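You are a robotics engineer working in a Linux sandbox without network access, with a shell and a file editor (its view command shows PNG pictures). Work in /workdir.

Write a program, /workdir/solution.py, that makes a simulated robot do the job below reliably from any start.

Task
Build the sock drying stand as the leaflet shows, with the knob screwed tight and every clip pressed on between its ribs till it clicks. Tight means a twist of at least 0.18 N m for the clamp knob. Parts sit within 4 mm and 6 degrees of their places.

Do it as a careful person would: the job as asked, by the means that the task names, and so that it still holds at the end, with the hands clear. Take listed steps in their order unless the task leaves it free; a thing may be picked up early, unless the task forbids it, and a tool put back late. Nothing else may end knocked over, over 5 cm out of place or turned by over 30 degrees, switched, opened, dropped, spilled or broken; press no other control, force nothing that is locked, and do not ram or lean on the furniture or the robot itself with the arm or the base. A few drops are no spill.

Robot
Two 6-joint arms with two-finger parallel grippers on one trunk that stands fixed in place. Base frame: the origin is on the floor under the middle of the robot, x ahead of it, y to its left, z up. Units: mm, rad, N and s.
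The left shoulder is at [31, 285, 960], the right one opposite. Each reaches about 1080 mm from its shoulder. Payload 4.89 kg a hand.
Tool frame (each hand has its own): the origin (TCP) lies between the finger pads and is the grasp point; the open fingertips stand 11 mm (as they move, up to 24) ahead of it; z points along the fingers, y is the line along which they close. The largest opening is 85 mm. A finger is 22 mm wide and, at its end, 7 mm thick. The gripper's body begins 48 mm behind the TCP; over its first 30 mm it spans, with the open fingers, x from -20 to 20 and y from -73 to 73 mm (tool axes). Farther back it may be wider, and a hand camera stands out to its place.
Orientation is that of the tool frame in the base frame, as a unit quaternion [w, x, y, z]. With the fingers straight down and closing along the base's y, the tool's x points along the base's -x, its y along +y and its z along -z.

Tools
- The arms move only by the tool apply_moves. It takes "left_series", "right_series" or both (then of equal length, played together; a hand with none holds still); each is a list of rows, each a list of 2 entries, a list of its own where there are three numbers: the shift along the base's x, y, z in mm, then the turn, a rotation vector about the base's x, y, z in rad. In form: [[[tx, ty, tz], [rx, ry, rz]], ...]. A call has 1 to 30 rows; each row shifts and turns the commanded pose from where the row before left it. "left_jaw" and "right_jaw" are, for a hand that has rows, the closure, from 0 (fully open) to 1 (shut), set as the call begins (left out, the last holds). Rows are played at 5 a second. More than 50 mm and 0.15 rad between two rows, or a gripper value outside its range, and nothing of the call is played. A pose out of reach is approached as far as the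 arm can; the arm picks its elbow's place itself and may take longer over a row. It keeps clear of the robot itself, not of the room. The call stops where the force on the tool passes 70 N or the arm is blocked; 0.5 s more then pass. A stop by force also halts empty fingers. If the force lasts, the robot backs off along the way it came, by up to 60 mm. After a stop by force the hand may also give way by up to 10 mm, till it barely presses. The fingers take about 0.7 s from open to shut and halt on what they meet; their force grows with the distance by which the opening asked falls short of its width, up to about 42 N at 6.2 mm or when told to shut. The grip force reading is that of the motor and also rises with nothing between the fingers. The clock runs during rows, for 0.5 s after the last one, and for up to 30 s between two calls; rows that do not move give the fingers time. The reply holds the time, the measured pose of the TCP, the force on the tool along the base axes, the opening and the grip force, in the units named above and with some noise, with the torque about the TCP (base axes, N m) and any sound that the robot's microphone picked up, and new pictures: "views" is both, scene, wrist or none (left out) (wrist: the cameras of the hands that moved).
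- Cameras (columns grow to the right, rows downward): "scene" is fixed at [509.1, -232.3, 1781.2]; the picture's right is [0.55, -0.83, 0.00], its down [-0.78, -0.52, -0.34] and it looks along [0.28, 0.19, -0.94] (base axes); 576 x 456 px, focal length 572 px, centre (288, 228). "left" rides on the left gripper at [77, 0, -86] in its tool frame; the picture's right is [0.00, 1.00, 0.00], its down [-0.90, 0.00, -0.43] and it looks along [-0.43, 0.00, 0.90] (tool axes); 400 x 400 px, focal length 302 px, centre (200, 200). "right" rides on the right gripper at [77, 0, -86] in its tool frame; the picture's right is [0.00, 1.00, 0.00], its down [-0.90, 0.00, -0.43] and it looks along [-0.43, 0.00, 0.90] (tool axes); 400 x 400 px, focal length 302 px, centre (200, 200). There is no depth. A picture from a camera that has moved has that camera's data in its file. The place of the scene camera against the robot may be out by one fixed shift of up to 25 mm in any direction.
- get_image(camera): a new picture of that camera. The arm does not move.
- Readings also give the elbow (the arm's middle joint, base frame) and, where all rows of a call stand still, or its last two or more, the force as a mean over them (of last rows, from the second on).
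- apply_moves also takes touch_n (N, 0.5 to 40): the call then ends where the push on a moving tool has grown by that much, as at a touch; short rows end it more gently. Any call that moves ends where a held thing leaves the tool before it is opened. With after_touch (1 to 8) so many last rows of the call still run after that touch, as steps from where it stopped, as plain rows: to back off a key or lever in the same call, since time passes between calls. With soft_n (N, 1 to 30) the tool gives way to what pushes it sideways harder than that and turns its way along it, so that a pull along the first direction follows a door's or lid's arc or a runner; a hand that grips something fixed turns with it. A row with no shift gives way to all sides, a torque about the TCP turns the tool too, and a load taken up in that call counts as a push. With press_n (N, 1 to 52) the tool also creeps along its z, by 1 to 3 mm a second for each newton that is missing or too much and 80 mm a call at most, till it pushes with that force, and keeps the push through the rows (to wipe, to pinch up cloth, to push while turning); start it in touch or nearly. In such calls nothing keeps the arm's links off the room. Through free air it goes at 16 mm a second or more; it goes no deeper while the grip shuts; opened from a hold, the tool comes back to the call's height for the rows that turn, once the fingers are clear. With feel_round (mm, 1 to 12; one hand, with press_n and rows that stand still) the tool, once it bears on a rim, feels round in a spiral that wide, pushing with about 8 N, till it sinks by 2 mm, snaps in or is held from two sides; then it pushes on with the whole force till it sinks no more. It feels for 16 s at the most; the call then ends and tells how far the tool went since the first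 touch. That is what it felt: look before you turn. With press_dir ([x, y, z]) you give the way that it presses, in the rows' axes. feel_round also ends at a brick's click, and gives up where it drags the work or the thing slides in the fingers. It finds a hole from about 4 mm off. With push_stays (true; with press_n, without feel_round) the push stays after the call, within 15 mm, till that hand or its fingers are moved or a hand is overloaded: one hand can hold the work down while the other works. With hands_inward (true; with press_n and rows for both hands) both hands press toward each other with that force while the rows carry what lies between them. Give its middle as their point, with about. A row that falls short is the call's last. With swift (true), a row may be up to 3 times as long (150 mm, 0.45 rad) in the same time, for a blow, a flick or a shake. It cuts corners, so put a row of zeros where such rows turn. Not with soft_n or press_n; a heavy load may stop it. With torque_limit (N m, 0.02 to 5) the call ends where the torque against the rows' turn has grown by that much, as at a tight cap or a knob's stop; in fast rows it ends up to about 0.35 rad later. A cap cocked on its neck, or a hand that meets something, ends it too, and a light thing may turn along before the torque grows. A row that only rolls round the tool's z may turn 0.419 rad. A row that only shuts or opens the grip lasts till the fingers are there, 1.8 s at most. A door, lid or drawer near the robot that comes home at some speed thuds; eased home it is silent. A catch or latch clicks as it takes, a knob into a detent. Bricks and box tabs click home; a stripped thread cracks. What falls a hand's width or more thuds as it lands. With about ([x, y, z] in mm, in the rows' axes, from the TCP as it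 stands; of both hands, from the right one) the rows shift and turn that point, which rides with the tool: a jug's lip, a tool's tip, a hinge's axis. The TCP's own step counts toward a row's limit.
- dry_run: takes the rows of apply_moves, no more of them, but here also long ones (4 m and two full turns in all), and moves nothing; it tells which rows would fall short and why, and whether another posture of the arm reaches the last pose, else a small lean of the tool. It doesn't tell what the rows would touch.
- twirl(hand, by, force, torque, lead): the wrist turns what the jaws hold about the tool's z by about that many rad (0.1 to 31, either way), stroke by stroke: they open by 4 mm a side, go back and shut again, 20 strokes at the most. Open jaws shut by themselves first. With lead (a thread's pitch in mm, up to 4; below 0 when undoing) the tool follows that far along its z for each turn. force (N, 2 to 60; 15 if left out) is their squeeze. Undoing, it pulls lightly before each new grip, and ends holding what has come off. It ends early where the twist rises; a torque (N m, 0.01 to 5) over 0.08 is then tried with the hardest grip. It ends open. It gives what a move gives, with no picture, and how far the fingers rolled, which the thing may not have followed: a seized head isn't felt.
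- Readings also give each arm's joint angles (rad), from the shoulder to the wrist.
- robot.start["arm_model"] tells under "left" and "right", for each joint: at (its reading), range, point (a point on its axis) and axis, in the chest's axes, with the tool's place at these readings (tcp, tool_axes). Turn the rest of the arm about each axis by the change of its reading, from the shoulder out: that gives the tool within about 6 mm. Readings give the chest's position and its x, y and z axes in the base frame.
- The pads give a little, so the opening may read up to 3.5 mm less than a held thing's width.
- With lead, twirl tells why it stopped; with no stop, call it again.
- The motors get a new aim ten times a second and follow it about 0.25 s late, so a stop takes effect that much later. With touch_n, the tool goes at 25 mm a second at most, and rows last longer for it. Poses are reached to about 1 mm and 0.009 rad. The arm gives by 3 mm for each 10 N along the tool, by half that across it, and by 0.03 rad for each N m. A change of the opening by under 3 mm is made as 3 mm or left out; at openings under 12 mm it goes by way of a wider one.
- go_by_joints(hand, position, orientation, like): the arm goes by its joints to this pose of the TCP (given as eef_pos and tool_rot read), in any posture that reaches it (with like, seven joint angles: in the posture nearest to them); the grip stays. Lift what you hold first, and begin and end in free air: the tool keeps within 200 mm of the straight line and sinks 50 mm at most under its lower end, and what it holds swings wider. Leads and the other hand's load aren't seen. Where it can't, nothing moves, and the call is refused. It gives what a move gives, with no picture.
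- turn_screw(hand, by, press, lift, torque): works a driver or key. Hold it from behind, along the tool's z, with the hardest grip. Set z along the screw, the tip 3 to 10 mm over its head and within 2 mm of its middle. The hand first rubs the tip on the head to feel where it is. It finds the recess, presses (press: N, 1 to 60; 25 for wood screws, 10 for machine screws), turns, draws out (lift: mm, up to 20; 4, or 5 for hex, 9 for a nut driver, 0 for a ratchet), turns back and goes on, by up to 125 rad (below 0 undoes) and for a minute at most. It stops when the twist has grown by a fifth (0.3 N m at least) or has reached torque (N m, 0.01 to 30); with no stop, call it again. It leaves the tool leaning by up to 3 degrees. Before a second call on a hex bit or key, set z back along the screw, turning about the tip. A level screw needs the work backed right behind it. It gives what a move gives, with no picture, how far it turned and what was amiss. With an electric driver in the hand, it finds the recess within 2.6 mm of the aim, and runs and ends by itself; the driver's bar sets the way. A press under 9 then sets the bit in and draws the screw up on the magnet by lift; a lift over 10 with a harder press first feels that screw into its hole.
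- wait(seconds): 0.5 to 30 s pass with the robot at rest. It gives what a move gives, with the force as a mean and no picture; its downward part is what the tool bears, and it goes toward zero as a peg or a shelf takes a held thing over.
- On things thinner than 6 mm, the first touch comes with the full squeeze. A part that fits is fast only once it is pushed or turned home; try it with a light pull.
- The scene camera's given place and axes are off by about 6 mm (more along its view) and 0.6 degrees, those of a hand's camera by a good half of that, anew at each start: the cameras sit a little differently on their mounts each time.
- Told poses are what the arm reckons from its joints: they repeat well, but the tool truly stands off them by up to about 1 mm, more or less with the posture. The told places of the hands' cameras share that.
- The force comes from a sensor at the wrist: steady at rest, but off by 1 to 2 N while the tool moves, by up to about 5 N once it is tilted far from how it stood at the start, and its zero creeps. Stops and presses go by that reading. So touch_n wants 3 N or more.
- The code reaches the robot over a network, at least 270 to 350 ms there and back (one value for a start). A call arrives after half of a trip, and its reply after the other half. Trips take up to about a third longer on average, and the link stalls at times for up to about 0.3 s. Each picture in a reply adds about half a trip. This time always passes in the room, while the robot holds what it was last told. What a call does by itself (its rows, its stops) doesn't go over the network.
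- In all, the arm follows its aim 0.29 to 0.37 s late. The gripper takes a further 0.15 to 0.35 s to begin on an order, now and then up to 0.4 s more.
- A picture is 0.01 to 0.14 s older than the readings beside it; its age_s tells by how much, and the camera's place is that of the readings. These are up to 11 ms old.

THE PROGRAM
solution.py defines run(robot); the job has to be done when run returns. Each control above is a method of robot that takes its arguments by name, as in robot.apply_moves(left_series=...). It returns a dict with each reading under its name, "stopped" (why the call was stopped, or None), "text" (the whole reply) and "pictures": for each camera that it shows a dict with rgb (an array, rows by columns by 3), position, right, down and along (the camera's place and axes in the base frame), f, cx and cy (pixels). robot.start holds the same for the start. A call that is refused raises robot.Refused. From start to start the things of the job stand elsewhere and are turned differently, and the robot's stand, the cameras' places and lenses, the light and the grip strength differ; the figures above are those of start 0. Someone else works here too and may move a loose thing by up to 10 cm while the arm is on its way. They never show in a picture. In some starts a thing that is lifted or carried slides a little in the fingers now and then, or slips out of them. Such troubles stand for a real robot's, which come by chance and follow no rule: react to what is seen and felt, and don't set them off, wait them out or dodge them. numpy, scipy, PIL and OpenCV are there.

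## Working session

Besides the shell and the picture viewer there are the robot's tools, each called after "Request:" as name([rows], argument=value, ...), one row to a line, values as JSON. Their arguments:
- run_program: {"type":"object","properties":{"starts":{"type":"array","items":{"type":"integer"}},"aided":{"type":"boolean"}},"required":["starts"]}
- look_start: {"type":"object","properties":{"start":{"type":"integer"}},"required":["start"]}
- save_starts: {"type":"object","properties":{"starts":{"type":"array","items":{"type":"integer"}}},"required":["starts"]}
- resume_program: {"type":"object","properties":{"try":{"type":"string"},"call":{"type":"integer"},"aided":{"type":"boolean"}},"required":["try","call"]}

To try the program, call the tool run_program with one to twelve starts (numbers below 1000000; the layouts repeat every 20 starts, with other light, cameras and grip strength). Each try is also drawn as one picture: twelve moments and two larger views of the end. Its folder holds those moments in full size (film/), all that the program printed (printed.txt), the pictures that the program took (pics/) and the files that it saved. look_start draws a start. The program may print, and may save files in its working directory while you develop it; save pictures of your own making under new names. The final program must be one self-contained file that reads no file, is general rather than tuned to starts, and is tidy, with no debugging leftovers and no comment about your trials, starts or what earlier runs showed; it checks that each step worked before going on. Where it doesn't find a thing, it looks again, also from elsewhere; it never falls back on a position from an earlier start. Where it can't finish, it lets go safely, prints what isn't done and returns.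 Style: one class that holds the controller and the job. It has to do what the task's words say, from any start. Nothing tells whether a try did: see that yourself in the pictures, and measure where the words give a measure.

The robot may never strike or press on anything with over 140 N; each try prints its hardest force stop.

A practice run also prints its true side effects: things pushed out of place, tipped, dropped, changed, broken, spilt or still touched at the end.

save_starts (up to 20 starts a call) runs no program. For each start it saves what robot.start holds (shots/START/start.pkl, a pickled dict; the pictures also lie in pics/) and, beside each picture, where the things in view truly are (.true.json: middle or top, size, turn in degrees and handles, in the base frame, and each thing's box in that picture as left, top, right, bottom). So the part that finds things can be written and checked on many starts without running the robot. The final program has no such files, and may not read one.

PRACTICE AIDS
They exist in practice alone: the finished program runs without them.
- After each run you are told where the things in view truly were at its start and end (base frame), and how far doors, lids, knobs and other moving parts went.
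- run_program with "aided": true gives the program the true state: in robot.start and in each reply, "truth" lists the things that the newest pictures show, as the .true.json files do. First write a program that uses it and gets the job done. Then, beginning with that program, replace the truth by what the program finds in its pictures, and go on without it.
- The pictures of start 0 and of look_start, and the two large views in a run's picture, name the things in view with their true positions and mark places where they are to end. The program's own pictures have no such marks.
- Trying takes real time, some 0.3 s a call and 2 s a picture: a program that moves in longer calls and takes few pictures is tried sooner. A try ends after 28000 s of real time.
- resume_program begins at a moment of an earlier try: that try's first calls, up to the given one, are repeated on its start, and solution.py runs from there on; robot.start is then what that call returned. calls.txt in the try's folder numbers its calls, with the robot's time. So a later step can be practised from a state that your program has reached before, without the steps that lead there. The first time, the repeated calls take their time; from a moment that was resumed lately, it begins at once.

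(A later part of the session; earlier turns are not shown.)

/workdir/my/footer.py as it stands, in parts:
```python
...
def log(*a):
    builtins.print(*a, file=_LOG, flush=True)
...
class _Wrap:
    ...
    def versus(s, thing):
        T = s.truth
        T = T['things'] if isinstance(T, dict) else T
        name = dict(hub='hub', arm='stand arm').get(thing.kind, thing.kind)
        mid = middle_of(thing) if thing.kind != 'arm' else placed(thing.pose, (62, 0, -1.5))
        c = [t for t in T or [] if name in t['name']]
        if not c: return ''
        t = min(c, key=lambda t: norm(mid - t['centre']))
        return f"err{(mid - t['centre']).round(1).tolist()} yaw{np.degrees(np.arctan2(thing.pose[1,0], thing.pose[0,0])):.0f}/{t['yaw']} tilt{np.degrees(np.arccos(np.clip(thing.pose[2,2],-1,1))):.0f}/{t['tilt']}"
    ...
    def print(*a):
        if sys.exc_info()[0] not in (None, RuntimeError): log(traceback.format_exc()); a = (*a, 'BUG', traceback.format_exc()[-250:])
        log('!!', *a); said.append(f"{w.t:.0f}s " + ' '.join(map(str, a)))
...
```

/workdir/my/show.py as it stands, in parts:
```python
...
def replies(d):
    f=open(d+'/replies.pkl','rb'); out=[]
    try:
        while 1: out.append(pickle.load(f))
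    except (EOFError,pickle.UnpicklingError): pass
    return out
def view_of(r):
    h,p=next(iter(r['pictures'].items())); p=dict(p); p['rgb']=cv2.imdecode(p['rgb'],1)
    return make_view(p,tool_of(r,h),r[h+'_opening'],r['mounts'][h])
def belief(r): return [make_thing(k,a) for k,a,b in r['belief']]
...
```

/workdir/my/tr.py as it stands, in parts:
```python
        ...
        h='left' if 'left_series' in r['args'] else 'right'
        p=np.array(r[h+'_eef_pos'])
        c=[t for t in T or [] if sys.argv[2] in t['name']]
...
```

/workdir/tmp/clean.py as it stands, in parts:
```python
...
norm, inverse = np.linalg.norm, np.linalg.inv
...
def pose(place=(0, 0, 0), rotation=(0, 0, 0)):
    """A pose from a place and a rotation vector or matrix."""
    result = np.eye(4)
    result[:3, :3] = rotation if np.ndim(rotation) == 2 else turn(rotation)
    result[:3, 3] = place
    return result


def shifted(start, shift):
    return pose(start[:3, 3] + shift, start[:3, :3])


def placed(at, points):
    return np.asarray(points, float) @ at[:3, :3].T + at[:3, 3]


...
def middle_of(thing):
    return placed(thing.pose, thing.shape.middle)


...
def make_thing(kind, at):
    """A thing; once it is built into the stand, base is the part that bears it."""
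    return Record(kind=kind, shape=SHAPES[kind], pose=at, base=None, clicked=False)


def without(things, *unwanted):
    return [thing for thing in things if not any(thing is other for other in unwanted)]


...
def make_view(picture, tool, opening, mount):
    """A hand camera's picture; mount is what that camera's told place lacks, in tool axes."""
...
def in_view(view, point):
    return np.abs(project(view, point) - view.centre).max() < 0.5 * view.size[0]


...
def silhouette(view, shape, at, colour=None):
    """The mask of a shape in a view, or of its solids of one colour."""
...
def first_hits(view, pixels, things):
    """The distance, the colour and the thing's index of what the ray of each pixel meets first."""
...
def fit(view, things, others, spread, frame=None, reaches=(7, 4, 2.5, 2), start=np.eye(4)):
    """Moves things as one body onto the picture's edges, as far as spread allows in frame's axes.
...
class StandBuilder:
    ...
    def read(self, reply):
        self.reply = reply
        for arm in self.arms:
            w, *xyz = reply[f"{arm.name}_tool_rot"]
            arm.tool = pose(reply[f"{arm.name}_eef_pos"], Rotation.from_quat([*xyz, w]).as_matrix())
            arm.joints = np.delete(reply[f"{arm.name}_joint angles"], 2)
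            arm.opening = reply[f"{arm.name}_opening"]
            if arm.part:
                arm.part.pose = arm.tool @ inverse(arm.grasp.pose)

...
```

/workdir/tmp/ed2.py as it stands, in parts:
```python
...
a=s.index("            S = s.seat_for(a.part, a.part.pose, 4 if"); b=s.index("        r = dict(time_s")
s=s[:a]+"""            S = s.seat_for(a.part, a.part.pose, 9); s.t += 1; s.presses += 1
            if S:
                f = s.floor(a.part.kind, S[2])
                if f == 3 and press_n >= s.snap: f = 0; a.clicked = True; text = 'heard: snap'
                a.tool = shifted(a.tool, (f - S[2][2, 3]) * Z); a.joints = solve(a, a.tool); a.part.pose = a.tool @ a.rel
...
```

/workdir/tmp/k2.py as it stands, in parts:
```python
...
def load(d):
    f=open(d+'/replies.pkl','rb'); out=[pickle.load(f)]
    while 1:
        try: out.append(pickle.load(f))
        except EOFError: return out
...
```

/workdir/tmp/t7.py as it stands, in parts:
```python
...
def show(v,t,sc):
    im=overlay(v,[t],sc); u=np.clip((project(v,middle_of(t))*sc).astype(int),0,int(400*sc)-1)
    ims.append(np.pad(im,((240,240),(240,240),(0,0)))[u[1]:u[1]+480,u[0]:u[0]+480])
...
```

View /workdir/tmp/a.png

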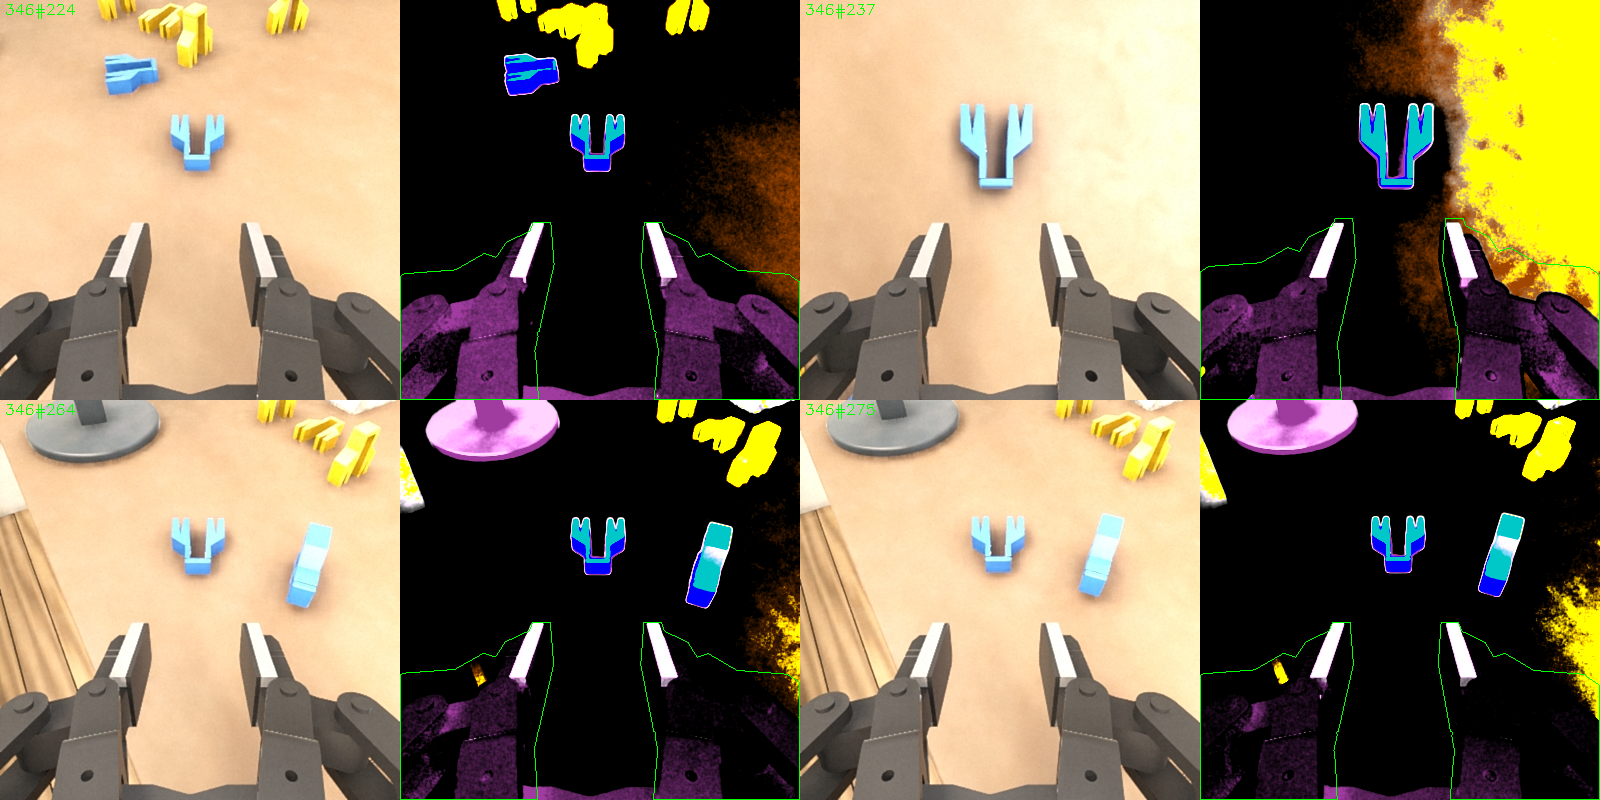

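```bash
cd /workdir && cat my/colour.py | head -n 70; cat my/job.py; sed -n 1,52p src/b_vision.py
```

```text
"""colour.py [build]: recall of the colour maps and edge share of known things in all saved start pictures"""
exec(open('/workdir/my/lights.py').read().split("if __name__")[0])
import collections, multiprocessing
def mid(t): return middle_of(t) if t.kind!='arm' else placed(t.pose,(62,0,-1.5))
S=list(starts())
def view(n,h,st,mount=0*X): return make_view(st['pictures'][h],tool_of(st,h),85,mount)
def visible(v,m):
    px=project(v,np.array(m)); return abs(px[0]-200)<165 and 25<px[1]<370 and (px[1]<215 or abs(px[0]-200)<95)
def build(lay):
    LAY=pickle.load(open('my/layouts.pkl','rb')); lib={}; out=[]; SS=[s for s in S if s[0]%20==lay]
    known=[make_thing(k,a) for k,a in LAY.get(lay,[])]
    extra=[t for t in known if t.kind in('batten','leaflet')]
    V=[]
    for n,h,st,T in SS:
        e,sh=mount_error(view(n,h,st)); V.append((e*(sh>.6),view(n,h,st,e*(sh>.6))))
    if not extra:
        for (n,h,st,T),(e,v) in zip(SS,V):
            if h=='left' and not extra: extra=find([v],'batten',[],1)
    for (n,h,st,T),(e,v) in zip(SS,V):
        for t in T:
            key=tuple(t['centre']); k=kind_of(t); m=np.array(t['centre'])
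            if key in lib: continue
            c=[x for x in known if x.kind==k and norm(mid(x)-m)<8]
            if not c and visible(v,m): c=find([v],k,extra+[x for x in lib.values()],1,m)
            for x in c:
                if norm(mid(x)-m)<9 and abs(describe(x)[1]-t['tilt'])<6: lib[key]=make_thing(k,shifted(x.pose,(m-mid(x))*(1,1,0)))
    for (n,h,st,T),(e,v) in zip(SS,V):
        th=[x for x in lib.values() if visible(v,middle_of(x))]
        if not th: continue
        r=fit(v,th,[v.gripper]+without(list(lib.values()),*th),(8,8,2,.01,.01,.01),reaches=(10,7,4,2.5))
        out.append(dict(n=n,h=h,mount=e,things=[(x.kind,r.motion@x.pose) for x in list(lib.values())+extra],missing=[t['centre'] for t in T if tuple(t['centre']) not in lib]))
    return out
def work(c):
    st=next(s[2] for s in S if s[0]==c['n']); v=view(c['n'],c['h'],st,c['mount']); th=[make_thing(k,a) for k,a in c['things']]; out=[]; name=f"{c['n']}{c['h'][0]}"
    for t in th:
        if t.kind=='leaflet' or not visible(v,middle_of(t)) or any(apart(m,middle_of(t))<70 for m in c['missing']): continue
        oth=without(th,t); r=fit(v,[t],[v.gripper]+oth,SEEN_BEFORE if t.kind!='batten' else ON_TABLE); x=make_thing(t.kind,r.motion@t.pose)
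        a=coverage(v,evidence(v,t.kind,oth),x,oth,middle_of(x))
        if r.count>25: out.append((t.kind,r.share,a[0]/max(a[1],1),name,a[0]/LEAST_AREA[t.kind]))
    P=at_height(v,np.indices((400,400))[::-1].transpose(1,2,0),TABLE); on=(P[...,0]>660)&(P[...,0]<990)&(P[...,1]>-420)&(P[...,1]<560)
    m=silhouette(v,v.gripper.shape,v.gripper.pose)
    for t in th: m|=silhouette(v,t.shape,t.pose)
    for q in c['missing']: on&=apart(P,q)>110
    if not any(t.kind=='batten' for t in th): on&=P[...,1]<150
    on&=cv2.dilate(m,np.ones((13,13),np.uint8))==0
    if on.sum()>2000: out.append(('table',1-max(v.maps[k][on].mean() for k in ('white','yellow','blue','teal','grey')),1-v.maps['tan'][on].mean(),name,1))
    return out
if __name__=='__main__':
  with multiprocessing.Pool(2) as p:
    if 'build' in sys.argv: pickle.dump(sum(p.map(build,range(20),1),[]),open('tmp/colour.pkl','wb'))
    C=pickle.load(open('tmp/colour.pkl','rb')); O=sum(p.map(work,C,8),[])
  G=collections.defaultdict(list)
  for o in O: G[o[0]].append(o)
  for k in sorted(G):
    s,c,ar=(np.array([o[j] for o in G[k]]) for j in (1,2,4))
    print(f'{k:7s} n{len(s):4d} share',np.percentile(s,[1,5,50]).round(2),*[f'{o[3]}:{o[1]:.2f}' for o in sorted(G[k],key=lambda o:o[1])[:4]],'| cover',np.percentile(c,[1,5,50]).round(2),*[f'{o[3]}:{o[2]:.2f}' for o in sorted(G[k],key=lambda o:o[2])[:4]],'| area',np.percentile(ar,[1,5,50]).round(1))
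"""job_at(folder, n): a StandBuilder with the belief at call n"""
exec(open('/workdir/my/show.py').read().split("if __name__")[0])
def job_at(d,n):
    RR=replies(d); R={r['n']:r for r in RR[1:]}
    job=StandBuilder(Record(start=RR[0])); r=R[min(k for k in R if k>=n and 'belief' in R[k])]
    job.read(R[n-1]); job.things=[]
    for k,a,b in r['belief']:
        t=make_thing(k,a); t.base=b or None; job.things.append(t)
    job.foot=job.of_kind('foot')[0]; job.site=job.foot.pose; job.area=np.array([630,-430.]),np.array([1070,550.])
    for t in job.things:
        if t.base: t.base=min(job.of_kind(SEATS[t.kind].base),key=lambda b:distance_to(b,[middle_of(t)])[0])
    job.busy=job.arms[1]
    return job,R


# ---------------------------------------------------------------------------- vision

# How far a fit may shift (mm) and turn (rad) a thing from where it is thought to be.
ON_TABLE = (15, 15, 0.05, 1e-3, 1e-3, 0.3)
SEEN_BEFORE = (2.5, 2.5, 0.05, 1e-3, 1e-3, 0.04)
AS_GRASPED = (1.0, 0.3, 0.5, 0.003, 0.01, 0.003)
SLID = (2, 0.3, 2, 0.003, 0.02, 0.003)
SWUNG = (5, 0.3, 5, 0.003, 0.15, 0.003)
SQUARED = (15, 15, 0.05, 1e-3, 1e-3, 2e-3)
OFFERED = (2, 2, 0.7, 0.005, 0.005, 0.02)
FREELY, IN_DEPTH, ASKANT = (15, 15, 5, 0.2, 0.2, 0.3), (1, 1, 20, 0.05, 0.05, 0.05), (2, 2, 0.05, 0.02, 0.02, 0.02)

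TABLE_MIDDLE = make_shape([("brown", box((x, x + 80), (y, y + 140), (TABLE - 1, TABLE)))
                           for x in range(660, 1050, 80) for y in range(-420, 550, 140)])
PADS = make_shape([("dark", np.array([(x, side * y, z) for y in (42.5, 44.5) for x, z in
                                      ((11, -27), (11, 7.5), (8.5, 10), (-8.5, 10), (-11, 7.5), (-11, -27))]))
                   for side in (1, -1)])


def rest(kind, rotation, headings, period=2 * np.pi, usual=True, lift=0.0):
    """One way for a thing to lie on a level top, at evenly spread headings."""
    return Record(usual=usual, poses=[pose(lift * Z, Z * period * k / headings) @ lying(kind, rotation)
                                      for k in range(headings)])


def clip_rests(kind):
    return [rest(kind, 0 * X, 12, np.pi), rest(kind, QUARTER * Y, 24),
            rest(kind, np.pi * X, 12, np.pi, usual=False), rest(kind, QUARTER * X, 24, usual=False),
            rest(kind, 113 * DEGREE * X, 24, usual=False)]


RESTS = dict(
    foot=[rest("foot", 0 * X, 6, QUARTER)],
    batten=[rest("batten", 0 * X, 24, np.pi)],
    hub=[rest("hub", 0 * X, 9, QUARTER), rest("hub", QUARTER * X, 12, np.pi, usual=False)],
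    pole=[rest("pole", QUARTER * Y, 72)],
    knob=[rest("knob", 0 * X, 3, QUARTER / 2), rest("knob", np.pi * X, 1, usual=False),
          rest("knob", turn(-111 * DEGREE * X) @ turn(QUARTER / 4 * Z), 18, usual=False)],
    arm=[rest("arm", QUARTER * X, 48), rest("arm", -QUARTER * X, 48), rest("arm", 8.9 * DEGREE * Y, 48),
         rest("arm", np.pi * X, 48, usual=False)],
    blue=clip_rests("blue"), yellow=clip_rests("yellow"))
ACROSS_BATTEN = rest("arm", 0 * X, 48, lift=-20)
LEAST_AREA = dict(foot=6000, batten=2000, hub=900, pole=1100, knob=450, arm=550, blue=300, yellow=300)
SUPPORTS = dict(batten=BATTEN_TOP, foot=DISC_TOP)


def ramp(values, low, high):
    return np.clip((values - low) / (high - low), 0, 1)
```

```bash
cd /workdir && sed -n 115,470p src/b_vision.py
```

```text
def sample(image, pixels):
    """An image's values between its pixels, at an array of rows of places."""
    pixels = pixels.astype(np.float32)
    return cv2.remap(image, pixels[..., 0], pixels[..., 1], cv2.INTER_LINEAR, borderMode=cv2.BORDER_REPLICATE)


def silhouette(view, shape, at, colour=None):
    """The mask of a shape in a view, or of its solids of one colour."""
    mask = np.zeros(view.size, np.uint8)
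    pixels = np.round(np.clip(project(view, placed(at, shape.corners)), -3000, 3000) * 16).astype(np.int32)
    for corners, own_colour in zip(np.split(pixels, shape.splits), shape.colours):
        if colour in (None, own_colour):
            cv2.fillConvexPoly(mask, cv2.convexHull(corners), 1, shift=4)
    return mask


def first_hits(view, pixels, things):
    """The distance, the colour and the thing's index of what the ray of each pixel meets first."""
    along = rays(view, pixels)
    depth, colour, owner = np.full(len(along), np.inf), np.full(len(along), "", "U8"), np.full(len(along), -1)
    for index, thing in enumerate(things):
        way = middle_of(thing) - view.eye
        near = np.nonzero(way @ way - np.maximum(along @ way, 0) ** 2 < thing.shape.radius ** 2)[0]
        if len(near):
            planes = thing.shape.planes
            slope = planes[..., :3] @ (along[near] @ thing.pose[:3, :3]).T + 1e-9
            reach = -(planes @ np.append(placed(inverse(thing.pose), view.eye), 1))[..., None] / slope
            enter = np.where(slope < 0, reach, 0).max(1)
            enter[enter >= np.where(slope > 0, reach, np.inf).min(1)] = np.inf
            nearer = enter.min(0) < depth[near]
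            hit = near[nearer]
            depth[hit], owner[hit] = enter.min(0)[nearer], index
            colour[hit] = thing.shape.colours[enter.argmin(0)[nearer]]
    return depth, colour, owner


def outline(view, thing, others):
    """Points along those edges of a thing that should show, with their outward normals in the view."""
    edges = thing.shape.edges
    eye = np.append(placed(inverse(thing.pose), view.eye), 1)
    a, b, near = project(view, placed(thing.pose, [edges.a, edges.b, edges.near]))
    shows = ((edges.first @ eye > 0) != (edges.second @ eye > 0)) & ~np.isin(edges.colour, ("mirror", "steel"))
    if thing.shape is SHAPES["pole"] and thing.pose[2, 0] > -0.9:
        shows &= edges.colour != "white"    # the polished pole looks white only where it faces up
    counts = np.where(shows, np.clip((norm(b - a, axis=1) - 1) // 2.5, 0, 70), 0).astype(int)
    edge = np.repeat(np.arange(len(counts)), counts)
    share = (np.arange(len(edge)) - (np.cumsum(counts) - counts)[edge] + 1) / (counts[edge] + 1)
    points = placed(thing.pose, edges.a[edge] + share[:, None] * (edges.b - edges.a)[edge])
    pixels, normals = project(view, points), unit((b - a)[edge][:, ::-1] * (1, -1))
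    normals *= np.sign(((pixels - near[edge]) * normals).sum(1))[:, None]
    colours, rim = edges.colour[edge], edges.rim[edge]
    depth, colour, owner = (values.reshape(2, -1) for values in first_hits(
        view, np.vstack([pixels - normals, pixels + 2 * normals]), [thing, *others]))
    keep = ((owner[0] == 0) & (colour[0] == colours) & (rim | (colour[1] != colours))
            & (depth[1] > norm(points - view.eye, axis=1) - 4)
            & (np.minimum(pixels, np.array(view.size[::-1]) - 1 - pixels).min(1) > 3))
    return points[keep], pixels[keep], normals[keep], colours[keep], rim[keep]


def outlines(view, things, others):
    """The outlines of several things, which may hide one another, as one."""
    parts = [outline(view, thing, without(things, thing) + others) for thing in things]
    return Record(**dict(zip(("points", "pixels", "normals", "colours", "rim"), map(np.concatenate, zip(*parts)))))


def edge_offsets(view, line, reach):
    """How far out along each normal the picture's edge lies (px), and how clear it is (0 to 1)."""
    steps = np.arange(-reach - 2, reach + 2.1, 0.5)
    spots = line.pixels[:, None] + steps[:, None] * line.normals[:, None]
    aside = 0.6 * (line.normals[:, ::-1] * (1, -1))[:, None]
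    rgb = (sample(view.rgb, spots + aside) + sample(view.rgb, spots - aside)) / 2
    within = np.zeros(spots.shape[:2])
    for colour in set(line.colours):
        within[line.colours == colour] = sample(view.maps[colour], spots[line.colours == colour])
    if line.rim.any():
        light = rgb[line.rim].mean(2)
        within[line.rim] *= ramp(light / (np.percentile(light * within[line.rim], 75) + 1), 0.55, 0.85)
    slope = norm(rgb[:, 5:-3] - rgb[:, 3:-5], axis=2)
    leaves = np.clip(within[:, :-8] - within[:, 8:], 0, 1)
    steps = steps[4:-4]
    merit = np.sqrt(slope) * (0.1 + leaves) * (1 - 0.4 * (steps / reach) ** 2)
    merit[:, 1:-1] *= (slope[:, 1:-1] >= slope[:, :-2]) & (slope[:, 1:-1] >= slope[:, 2:])
    best, row = merit[:, 1:-1].argmax(1) + 1, np.arange(len(merit))
    before, peak, after = (slope[row, best + k] for k in (-1, 0, 1))
    offsets = steps[best] + 0.25 * (after - before) / np.maximum(2 * peak - before - after, 1e-3)
    return offsets, ramp(peak, 3, 12) * (0.15 + 0.85 * leaves[row, best]) * (merit[row, best] > 0)


def fit(view, things, others, spread, frame=None, reaches=(7, 4, 2.5, 2), start=np.eye(4)):
    """Moves things as one body onto the picture's edges, as far as spread allows in frame's axes.

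    Gives that motion, the number of edge points, the share of them that found their edge,
    and the least such share among those that face one way.
    """
    frame = pose(middle_of(things[0])) if frame is None else frame
    stiffness = np.diag(1 / np.array([*spread, 0.4]) ** 2)
    change, motion = np.append(start[:3, 3], [*turn_between(np.eye(4), start), 0]), frame @ start @ inverse(frame)
    for reach in reaches:
        line = outlines(view, [Record(shape=thing.shape, pose=motion @ thing.pose) for thing in things], others)
        if len(line.points) < 8:
            return Record(motion=np.eye(4), count=0, share=0.0, weakest=0.0)
        offsets, clarity = edge_offsets(view, line, reach)
        wanted, points = (line.pixels * line.normals).sum(1) + offsets, placed(inverse(motion), line.points)
        for scale in reach * np.array([1, 0.5, 0.3, 0.3]):
            world = placed(motion, points)
            pixels = project(view, world)
            misses = wanted - (pixels * line.normals).sum(1) - change[6]
            lean = ((pixels - view.centre) * line.normals).sum(1, keepdims=True)
            pull = ((view.focal * line.normals @ view.axes[:2] - lean * view.axes[2])
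                    / ((world - view.eye) @ view.axes[2])[:, None])
            slopes = np.column_stack([pull @ frame[:3, :3], np.cross(world - frame[:3, 3], pull) @ frame[:3, :3],
                                      np.ones(len(pull))])
            weighted = slopes.T * (0.7 * clarity / (1 + (misses / scale) ** 2))
            change += np.linalg.solve(weighted @ slopes + stiffness, weighted @ misses - stiffness @ change)
            motion = frame @ pose(change[:3], change[3:6]) @ inverse(frame)
    found, weights = ramp(clarity, 0.1, 0.4) * ramp(np.abs(misses), 1.6, 0.8), 1 + 2 * line.rim
    facing = (line.normals @ drum(1, (0,), 36)[:18, :2].T) ** 8
    return Record(motion=motion, count=len(found), share=np.average(found, weights=weights),
                  weakest=((found @ facing + 1) / (facing.sum(0) + 1)).min())


def best_fit(view, things, others, spread, frame, starts, reaches=(12, 7, 4, 2.5, 2)):
    """The best of the fits from where the things are thought to be and from further starts."""
    best = fit(view, things, others, spread, frame, reaches)
    for start in starts:
        if best.share > 0.8 and best.weakest > 0.6:
            break
        result = fit(view, things, others, spread, frame, reaches, start)
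        if result.share + result.weakest > best.share + best.weakest + 0.1 and result.count > best.count / 2:
            best = result
    return best


def mount_error(view):
    """What a camera's told place lacks (tool axes), from where it sees its open fingers' pads."""
    tool = view.gripper.pose
    result = best_fit(view, [Record(shape=PADS, pose=tool)], [], (6, 6, 6, 1e-3, 1e-3, 1e-3), tool,
                      map(pose, box((-4, 4), (-3, 3), (-6, 6))), (14, 8, 4, 2, 2))
    return -(inverse(tool) @ result.motion @ tool)[:3, 3], result.share


def evidence(view, kind, others):
    """For each colour of a kind: 1 where a pixel has it, -1 where not, 0 where other things may be."""
    hidden = silhouette(view, view.gripper.shape, view.gripper.pose)
    for other in others:
        if other.kind not in (*SUPPORTS, "wall"):
            hidden |= silhouette(view, other.shape, other.pose)
    hidden = cv2.dilate(hidden, np.ones((5, 5), np.uint8))
    doubt = np.max([view.maps[colour] for colour in ("blue", "yellow", "teal", "white", "steel", "dark")], 0)
    if kind == "batten":
        hidden |= cv2.dilate((view.maps["white"] > 0.5).astype(np.uint8), np.ones((5, 5), np.uint8))
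    return {colour: (1 - hidden) * (view.maps[colour] - (1 - view.maps[colour]) * (1 - 0.7 * doubt))
            for colour in set(SHAPES[kind].colours) - {"mirror"}}


def support_under(point, others, margin=0.0):
    """The batten or the foot, if one of them lies under a point."""
    for other in others:
        if other.kind in SUPPORTS and distance_to(other, [(*point[:2], TABLE + 0.01)])[0] < margin:
            return other
    return None


def guesses(view, kind, maps, pixel, others, again=True):
    """For each way of resting, the poses near a pixel whose silhouettes cover the most evidence."""
    shape, spot = SHAPES[kind], at_height(view, pixel, TABLE + 12)
    rests = [(None, way) for way in RESTS[kind]]
    support = support_under(spot, others, 0.7 * shape.radius) if kind not in SUPPORTS else None
    if support:
        rests += [(support, way) for way in RESTS[kind] + [ACROSS_BATTEN] * (kind == "arm" and support.kind == "batten")]
    axes = tool_axes(unit(spot - view.eye), unit(np.cross(spot - view.eye, view.axes[0]))).T
    per_mm, half = min(0.7, 50 / shape.radius), 1.1 * shape.radius
    small, large = (Record(eye=view.eye, axes=axes, focal=per_mm * norm(spot - view.eye),
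                           size=(2 * reach + 1,) * 2, centre=np.full(2, reach))
                    for reach in (int(half * per_mm), int(1.8 * half * per_mm)))
    grid = project(view, view.eye + 100 * rays(large, np.indices(large.size)[::-1].transpose(1, 2, 0)))
    seen = np.minimum(grid, np.array(view.size[::-1]) - 1 - grid).min(2) >= 0
    windows = {colour: sample(cv2.GaussianBlur(values, (3, 3), 0), grid) * seen for colour, values in maps.items()}
    kept = []
    for support, way in rests:
        scored = []
        for at in way.poses:
            middle = placed(at, shape.middle) + (SUPPORTS[support.kind] * Z if support else 0)
            at = shifted(at, at_height(view, pixel, middle[2]) - placed(at, shape.middle))
            scores = sum(cv2.matchTemplate(window, silhouette(small, shape, at, colour).astype(np.float32),
                                           cv2.TM_CCORR) for colour, window in windows.items())
            _, score, _, corner = cv2.minMaxLoc(scores)
            place = at_height(large, corner + small.centre, middle[2])
            if kind in SUPPORTS or support_under(place, others) is support:
                scored.append((score, way.usual, shifted(at, place - placed(at, shape.middle))))
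        chosen = []
        for option in sorted(scored, key=lambda option: -option[0]):
            differs = all(norm(turn_between(option[2], other[2])) > 0.6 for other in chosen)
            if len(way.poses) < 7 or differs and len(chosen) < 2:
                chosen.append(option)
        kept += chosen
    best, _, at = max(kept, key=lambda option: option[0], default=(0, True, pose(spot - shape.middle)))
    if again and apart(placed(at, shape.middle), spot) > 25:    # the silhouettes hold only near the pixel
        return guesses(view, kind, maps, project(view, placed(at, shape.middle)), others, False)
    return [(usual, at) for score, usual, at in kept if score > 0.55 * best]


def settled(view, thing, others):
    """The pose in which a long part, seen in a level one, comes to rest on what lies under it."""
    at, slopes = thing.pose, np.linspace(-0.4, 0.4, 161)
    pixel = project(view, middle_of(thing))
    along = unit(at[:3, thing.shape.half.argmax()] * (1, 1, 0))
    ground = [other for other in others if other.kind in COUNTS and not other.base]
    for _ in range(3):
        middle, points = placed(at, thing.shape.middle), placed(at, part_points(thing.kind))
        overhead = Record(eye=middle + 1e6 * Z, axes=np.array([X, -Y, -Z]), focal=1e6, centre=0)
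        heights = np.maximum(overhead.eye[2] - first_hits(overhead, project(overhead, points), ground)[0], TABLE)
        lifts = (heights - points[:, 2] - np.outer(slopes, (points - middle) @ along)).max(1)
        at = (pose(at_height(view, pixel, middle[2] + lifts.min()), slopes[lifts.argmin()] * np.cross(along, Z))
              @ pose(-middle) @ at)
    return at


def unsettled(views, thing, others):
    """The pose of a part that may lie on others, fitted freely to one view and in depth to the next."""
    thing, first = make_thing(thing.kind, thing.pose), views[0]
    for view, spread in zip([*views[:2], first], (FREELY, IN_DEPTH, ASKANT)[:2 * len(views) - 1]):
        ray = unit(middle_of(thing) - first.eye)
        frame = pose(middle_of(thing), tool_axes(ray, unit(np.cross(ray, first.axes[0]))))
        thing.pose = fit(view, [thing], [view.gripper, *others], spread, frame, (14, 8, 4, 2.5)).motion @ thing.pose
    return thing.pose


def coverage(view, maps, thing, others, spot):
    """The evidence that a thing's silhouette covers, all that it could, and what it explains, in square mm at a spot.

    Also gives the share of its surroundings that has its colours too.
    """
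    mask, scale = silhouette(view, thing.shape, thing.pose), norm(spot - view.eye) / view.focal
    pixels = np.argwhere(mask)[:, ::-1]
    stride = 1 + len(pixels) // 3000
    pixels = pixels[::stride]
    _, colours, owner = first_hits(view, pixels, [thing, *others])
    values = np.concatenate([maps[colour][tuple(pixels[(colours == colour) & (owner == 0)].T[::-1])] for colour in maps])
    gaps, alike = cv2.distanceTransform(1 - mask, cv2.DIST_L2, 3) * scale, np.max(list(maps.values()), 0).clip(0)
    areas = np.array([stride * values.sum(), stride * np.abs(values).sum(), alike[gaps <= 2].sum()]) * scale ** 2
    around = alike[(gaps > 3) & (gaps < 12)]
    return *areas, around.sum() / max(len(around), 1)


def judge(views, all_maps, kind, others, spot, at):
    """Fits a guess to the first view and weighs it against the evidence and the edges of them all."""
    thing, areas, edges = make_thing(kind, at), [], np.zeros(2)
    for view, maps in zip(views, all_maps):
        if view is views[0]:
            result = fit(view, [thing], [view.gripper, *others], ON_TABLE)
            thing.pose = at = result.motion @ at
        else:
            result = fit(view, [thing], [view.gripper, *others], SEEN_BEFORE, reaches=(5, 2.5, 2))
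            at = result.motion @ thing.pose
        areas.append(coverage(view, maps, make_thing(kind, at), others, spot))
        edges += result.count * np.array([result.share, 1])
    thing.covered, seen, thing.explained, _ = np.sum(areas, 0)
    thing.share = edges[0] / max(edges[1], 1)
    thing.fair = (thing.covered > (0.7 if kind in SUPPORTS else 0.35) * seen and areas[0][1] > LEAST_AREA[kind]
                  and thing.share > (0.7 if kind == "arm" and areas[0][3] > 0.35 else 0.5))
    return thing


def identify(views, all_maps, kind, others, pixel, fallen, doubted):
    """The thing of a kind that best explains what lies at a pixel of the first view, or None."""
    first, spot = views[0], at_height(views[0], pixel, TABLE + 12)
    weigh = functools.partial(judge, views, all_maps, kind, others, spot)
    levels = [(weigh(at), 1 if usual else 0.97 if fallen else 0.8)
              for usual, at in guesses(first, kind, all_maps[0], pixel, others)]
    judged = list(levels)
    if fallen and kind in ("pole", "arm"):    # what has been dropped may lean on something
        judged += [(weigh(at), odds) for level, odds in levels
                   if np.abs((at := settled(first, level, others)) - level.pose).max() > 2]
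    if fallen and kind not in SUPPORTS and not any(thing.fair and thing.share > 0.85 for thing, _ in judged):
        for level, odds in levels:
            thing = weigh(unsettled(views, level, others))
            if thing.share > 0.7 and -4 < placed(thing.pose, thing.shape.corners)[:, 2].min() - TABLE < 50:
                judged.append((thing, 0.7 * odds))
    fair = [(thing, odds * 0.85 ** repeats(thing.pose, doubted)) for thing, odds in judged if thing.fair]
    most = max((thing.explained for thing, _ in fair), default=0)
    weight = 3.5 if kind == "arm" else 0    # only the small peg tells an arm's ends apart
    scores = [(thing.covered - weight * (most - thing.explained)) * thing.share ** 2 * odds for thing, odds in fair]
    return fair[np.argmax(scores)][0] if fair else None


def seeds(view, maps, kind):
    """The middles of the patches where a kind may lie, each with its promise and its mask."""
    mask = (np.max([maps[colour] for colour in maps if colour != "steel"], 0) > 0.3).astype(np.uint8)
    if kind == "pole":    # its colours blend where they meet
        mask = cv2.morphologyEx(mask, cv2.MORPH_CLOSE, np.ones((5, 5), np.uint8))
    unseen = np.pad(np.abs(list(maps.values())).max(0)[2:-2, 2:-2] < 1e-6, 2, constant_values=True)
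    unseen = cv2.dilate(unseen.astype(np.uint8), np.ones((5, 5), np.uint8))
    count, labels, stats, middles = cv2.connectedComponentsWithStats(mask)
    cut = np.bincount(labels[unseen > 0], minlength=count)
    for label in range(1, count):
        spot = at_height(view, middles[label], TABLE + 12)
        area = stats[label, cv2.CC_STAT_AREA] * (norm(spot - view.eye) / view.focal) ** 2
        if area > LEAST_AREA[kind] and 540 < spot[0] < 1230 and abs(spot[1]) < 720:
            patch = labels == label
            if kind != "pole" or (maps["teal"][patch] > 0.3).sum() > 15:
                promise = min(area / LEAST_AREA[kind], 3) - cut[label] / 10 - norm(middles[label] - view.centre) / 200
                yield promise, middles[label], patch


def find(views, kind, others, count, near=None, doubted=()):
    """Finds up to so many things of a kind, besides the others, that lie at rest in the views.

    A thing that is sought near a point may have fallen there; the doubted poses count for less.
    """
    found, rejected = [], [np.zeros(view.size, bool) for view in views]
    for _ in range(count + 5):
        if len(found) == count:
            break
        all_maps = [evidence(view, kind, others + found) for view in views]
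        options = []
        for index, view in enumerate(views):
            for promise, pixel, patch in seeds(view, all_maps[index], kind):
                way = 0 if near is None else norm(at_height(view, pixel, near[2]) - near)
                if rejected[index][patch].mean() < 0.5:
                    options.append((promise - way / 5, index, pixel, patch))
        if not options:
            break
        _, index, pixel, patch = max(options, key=lambda option: option[0])
        spot = at_height(views[index], pixel, TABLE + 12)
        order = [index] + [k for k, view in enumerate(views) if k != index and in_view(view, spot)]
        thing = identify([views[k] for k in order], [all_maps[k] for k in order], kind, others + found, pixel,
                         near is not None, doubted)
        if thing:
            found.append(thing)
        else:
            rejected[index] |= patch
    return found


def find_leaflet(views):
    """The leaflet, from the longest straight white edge that faces the robot; views look away from it."""
    points = []
    for view in views:
        free = cv2.dilate(silhouette(view, view.gripper.shape, view.gripper.pose), np.ones((9, 9), np.uint8)) == 0
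        pale = view.maps["steel"] > 0.5
        rows, columns = np.nonzero(pale[1:] & ~pale[:-1] & free[1:])
        points.append(at_height(view, np.column_stack([columns, rows + 1.0]), TABLE)[:, :2])
    points = np.unique(np.round(np.vstack(points) / 3) * 3, axis=0)
    points = points[(points[:, 0] > 800) & (points[:, 0] < 1200) & (np.abs(points[:, 1]) < 650)]
    best, most = None, 50
    for heading in np.arange(-45, 46) * DEGREE:
        depth, side = (points @ turn(heading * Z)[:2, :2]).T
        cells = np.histogram2d(depth, side, (np.arange(300, 1500, 3), np.arange(-1400, 1400, 4)))[0]
        cells = cv2.dilate((cells > 0).astype(np.float32), np.ones((3, 1), np.uint8))
        votes = cv2.GaussianBlur(cv2.boxFilter(cells, -1, (105, 1), normalize=False), (9, 3), 0)
        _, score, _, (column, row) = cv2.minMaxLoc(votes)
        if score > most:
            best, most = pose(rotation=heading * Z) @ pose((301.5 + 3 * row, 4 * column - 1398, TABLE)), score
    return None if best is None else make_thing("leaflet", best)
```

```bash
cd /workdir && export OPENBLAS_NUM_THREADS=1; head -n 30 my/show.py; cat > my/pix.py <<'E'
"""pix.py: collects (picture, things) cases from logged runs where the belief agrees with the truth -> tmp/pix.pkl"""
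exec(open('/workdir/my/show.py').read().split("if __name__")[0])
import multiprocessing
def mid(t): return middle_of(t) if t.kind!='arm' else placed(t.pose,(62,0,-1.5))
def work(d):
    RR=replies(d); out=[]; R=[r for r in RR[1:] if r.get('pictures') and r.get('truth')]
    for r in R[6::max(1,len(R)//22)]:
        T=r['truth']; T=T['things'] if isinstance(T,dict) else T
        h=list(r['pictures'])[0]; p=dict(r['pictures'][h]); png=p['rgb']; p['rgb']=cv2.imdecode(png,1)
        w,*xyz=r[h+'_tool_rot']; tool=pose(r[h+'_eef_pos'],Rotation.from_quat([*xyz,w]).as_matrix())
        v=make_view(p,tool,r[h+'_opening'],r['mounts'][h]); th=[make_thing(k,a) for k,a,b in r['belief']]; good=[]
        for i,t in enumerate(th):
            if t.kind not in ('blue','yellow','hub','knob','arm'): continue
            c=[q for q in T if dict(arm='stand arm').get(t.kind,t.kind) in q['name'] and norm(mid(t)-q['centre'])<5]
            if c and in_view(v,middle_of(t)) and norm(middle_of(t)-v.eye)<420:
                t.pose=shifted(t.pose,(c[0]['centre']-mid(t))*(1,1,0)); good.append(i)
        p['rgb']=png
        if good: out.append(dict(name=f"{d[-3:]}#{r['n']}",p=p,tool=tool,opening=r[h+'_opening'],mount=r['mounts'][h],things=[(t.kind,t.pose) for t in th],good=good))
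    return out
if __name__=='__main__':
    with multiprocessing.Pool(2) as P: C=sum(P.map(work,sorted(glob.glob('/workdir/runs/01[0-8]_start*')),1),[])
    pickle.dump(C,open('/workdir/tmp/pix.pkl','wb')); print(len(C))
E
time python my/pix.py; ls -la tmp/pix.pkl
```

```text
"""show.py folder n1 n2 ... : pictures of calls with the belief of the NEXT picture-less overlay"""
exec(open('/workdir/my/dev.py').read())
def replies(d):
    f=open(d+'/replies.pkl','rb'); out=[]
    try:
        while 1: out.append(pickle.load(f))
    except (EOFError,pickle.UnpicklingError): pass
    return out
def view_of(r):
    h,p=next(iter(r['pictures'].items())); p=dict(p); p['rgb']=cv2.imdecode(p['rgb'],1)
    return make_view(p,tool_of(r,h),r[h+'_opening'],r['mounts'][h])
def belief(r): return [make_thing(k,a) for k,a,b in r['belief']]
if __name__=='__main__' and len(sys.argv)>1:
    ims=[]; ov=True; sc=1.3
    for a in sys.argv[1:]:
        if a=='-n': ov=False
        elif a.startswith('x'): sc=float(a[1:])
        elif not a.isdigit():
            d=a if '/' in a else sorted(glob.glob(f'/workdir/runs/*_start{a[1:]}'))[-1]; R={r['n']:r for r in replies(d)[1:]}
        else:
            r=R[int(a)]; v=view_of(r); im=overlay(v,belief(r) if ov else [],sc); cv2.putText(im,d.split('/')[-1][-8:]+' #'+a,(4,14),0,.5,(0,255,0),1); ims.append(im)
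    cv2.imwrite('/workdir/tmp/a.png',grid(ims,min(len(ims),max(1,int(1650/(400*sc))))))
943
-rw-r--r-- 1 agent agent 216777624 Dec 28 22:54 tmp/pix.pkl
real	0m14.781s
user	0m26.102s
sys	0m1.828s
```

```bash
cd /workdir && export OPENBLAS_NUM_THREADS=1; cat > my/pix2.py <<'E'
"""pix2.py [scatter]: edge share / cover of known things in logged run pictures"""
exec(open('/workdir/my/show.py').read().split("if __name__")[0])
import multiprocessing, collections
C=pickle.load(open('/workdir/tmp/pix.pkl','rb'))
def work(i):
    c=C[i]; p=dict(c['p']); p['rgb']=cv2.imdecode(p['rgb'],1); v=make_view(p,c['tool'],c['opening'],c['mount'])
    th=[make_thing(k,a) for k,a in c['things']]; out=[]
    for j in c['good']:
        t=th[j]; oth=[v.gripper]+without(th,t); r=fit(v,[t],oth,(3,3,1.5,.02,.02,.04))
        if r.count<40: continue
        t=make_thing(t.kind,r.motion@t.pose); m=cv2.erode(silhouette(v,t.shape,t.pose),np.ones((5,5),np.uint8)); px=np.argwhere(m)[:,::-1]
        px=px[::1+len(px)//150]
        if len(px)<10: continue
        _,col,own=first_hits(v,px,[t]+oth); main=dict(hub='teal',knob='teal',arm='white').get(t.kind,t.kind); px=px[(own==0)&(col==main)]
        if len(px)<10: continue
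        ix=tuple(px.T[::-1]); out.append((t.kind,c['name'],r.share,{k:v.maps[k][ix].mean() for k in v.maps},cv2.GaussianBlur(v.rgb,(0,0),.6)[ix] if 'scatter' in sys.argv else None))
    return out
if __name__=='__main__':
    with multiprocessing.Pool(2) as P: O=sum(P.map(work,range(len(C)),8),[])
    if 'scatter' in sys.argv: pickle.dump(O,open('/workdir/tmp/pix_o.pkl','wb'))
    G=collections.defaultdict(list)
    for o in O: G[o[0]].append(o)
    for k in sorted(G):
        main=dict(hub='teal',knob='teal',arm='white').get(k,k); wrong=dict(blue='teal').get(k,'blue' if main=='teal' else 'teal')
        print(f'{k:6s} n{len(G[k])} share',np.percentile([o[2] for o in G[k]],[1,5,50]).round(2),*[f'{o[1]}:{o[2]:.2f}' for o in sorted(G[k],key=lambda o:o[2])[:5]])
        print('    own',np.percentile([o[3][main] for o in G[k]],[1,5,50]).round(2),*[f'{o[1]}:{o[3][main]:.2f}' for o in sorted(G[k],key=lambda o:o[3][main])[:5]])
        print('  wrong',np.percentile([o[3][wrong] for o in G[k]],[99,95,50]).round(2),*[f'{o[1]}:{o[3][wrong]:.2f}' for o in sorted(G[k],key=lambda o:-o[3][wrong])[:5]])
E
time python my/pix2.py scatter; python - <<'E'
import pickle,numpy as np,cv2
O=pickle.load(open('/workdir/tmp/pix_o.pkl','rb'))
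ims=[]
for lo,hi in ((150,200),(200,225),(225,240),(240,256)):
    im=np.zeros((400,400,3),np.float32)
    for k,n,s,m,px in O:
        if k not in('blue','hub','knob'): continue
        px=px[(px[:,1]>=lo)&(px[:,1]<hi)]; l=np.log(px+4); r=l[:,0]-l[:,1]; b=l[:,2]-l[:,1]
        x=np.clip((r+1.4)/1.6*400,0,399).astype(int); y=np.clip(200-b/0.5*200,0,399).astype(int)
        np.add.at(im[...,0 if k=='blue' else 1],(y,x),1)
        if n.startswith('346') and k=='blue': np.add.at(im[...,2],(y,x),1)
    im=(np.clip(np.log1p(im)/2.5,0,1)*255).astype(np.uint8); im[200]=80; im[:,350]=80
    for r in np.arange(-1.4,0,0.02): im[int(200-(0.032-0.15*r)/0.5*200),int((r+1.4)/1.6*400)]=255
    cv2.putText(im,f'G {lo}-{hi}',(4,14),0,.5,(255,255,255),1); ims.append(im)
cv2.imwrite('/workdir/tmp/a.png',np.hstack(ims))
E
```

```text
arm    n840 share [0.13 0.69 0.96] 112#85:0.03 312#115:0.03 321#125:0.05 343#118:0.08 340#134:0.10
    own [0.21 0.76 0.98] 112#85:0.00 312#115:0.00 321#125:0.00 323#160:0.00 343#118:0.00
  wrong [0.62 0.03 0.  ] 343#118:1.00 321#125:0.99 323#160:0.92 350#145:0.85 349#300:0.75
blue   n605 share [0.54 0.79 0.95] 301#211:0.08 102#219:0.11 119#225:0.13 107#211:0.15 119#198:0.40
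    own [0.41 0.81 1.  ] 301#211:0.06 102#219:0.07 119#225:0.08 107#211:0.14 346#499:0.35
  wrong [0.32 0.03 0.  ] 346#499:0.65 112#11:0.60 346#499:0.54 112#122:0.44 346#499:0.38
hub    n290 share [0.08 0.45 0.93] 301#241:0.02 316#241:0.03 114#180:0.05 303#219:0.08 324#95:0.11
    own [0.1  0.57 0.93] 324#95:0.04 345#130:0.05 316#241:0.09 117#309:0.10 305#141:0.11
  wrong [0.45 0.03 0.  ] 311#188:0.78 305#205:0.68 119#182:0.57 117#26:0.43 105#196:0.37
knob   n159 share [0.44 0.73 0.9 ] 316#241:0.16 119#182:0.39 349#358:0.48 347#272:0.50 105#196:0.53
    own [0.55 0.72 0.97] 316#241:0.42 119#153:0.54 304#189:0.55 119#182:0.57 349#358:0.61
  wrong [0.4 0.1 0. ] 304#189:0.42 119#182:0.41 349#358:0.39 105#196:0.38 301#164:0.38
yellow n406 share [0.74 0.85 0.94] 337#57:0.37 110#272:0.65 310#196:0.69 310#196:0.72 300#228:0.74
    own [0.81 0.93 1.  ] 346#499:0.46 310#196:0.61 308#253:0.80 112#112:0.80 119#177:0.81
  wrong [0. 0. 0.] 327#69:0.01 300#291:0.01 347#21:0.00 327#195:0.00 102#304:0.00
real	0m28.205s
user	0m49.979s
sys	0m4.933s
```

View /workdir/tmp/a.png

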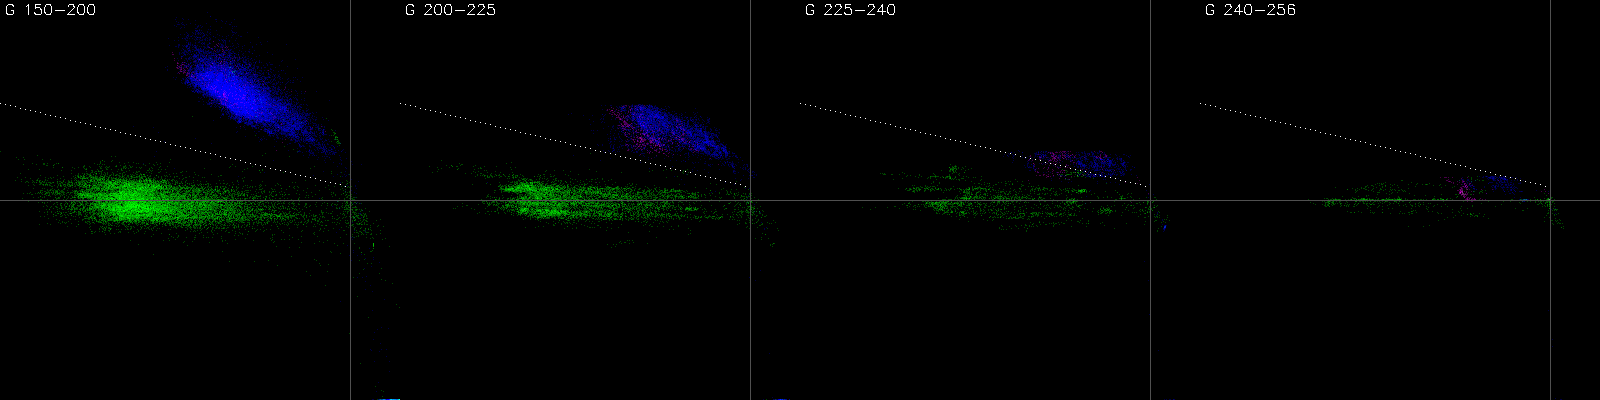

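```bash
cd /workdir && export OPENBLAS_NUM_THREADS=1; python my/cshow.py 350#145 349#300 343#118 321#125 305#205 311#188 2>&1 | tail -n 3; cat my/cshow.py | head -n 30
```

```text
"""cshow.py 246l 112#5 ...: picture and colour maps"""
exec(open('/workdir/my/show.py').read().split("if __name__")[0])
ims=[]
for a in sys.argv[1:]:
    if '#' in a:
        s,n=a.split('#'); v=view_of({r['n']:r for r in replies(sorted(glob.glob(f'/workdir/runs/*_start{s}'))[-1])[1:]}[int(n)])
    else:
        h=HANDS[a[-1]=='r']; st=pickle.load(open(f'/workdir/shots/{a[:-1]}/start.pkl','rb')); v=make_view(st['pictures'][h],tool_of(st,h),85,0*X)
    im=np.hstack([v.rgb[...,::-1].astype(np.uint8),mapimg(v)]); cv2.putText(im,a,(4,14),0,.5,(0,255,0),1); ims.append(im)
cv2.imwrite('/workdir/tmp/a.png',grid(ims,2))
```

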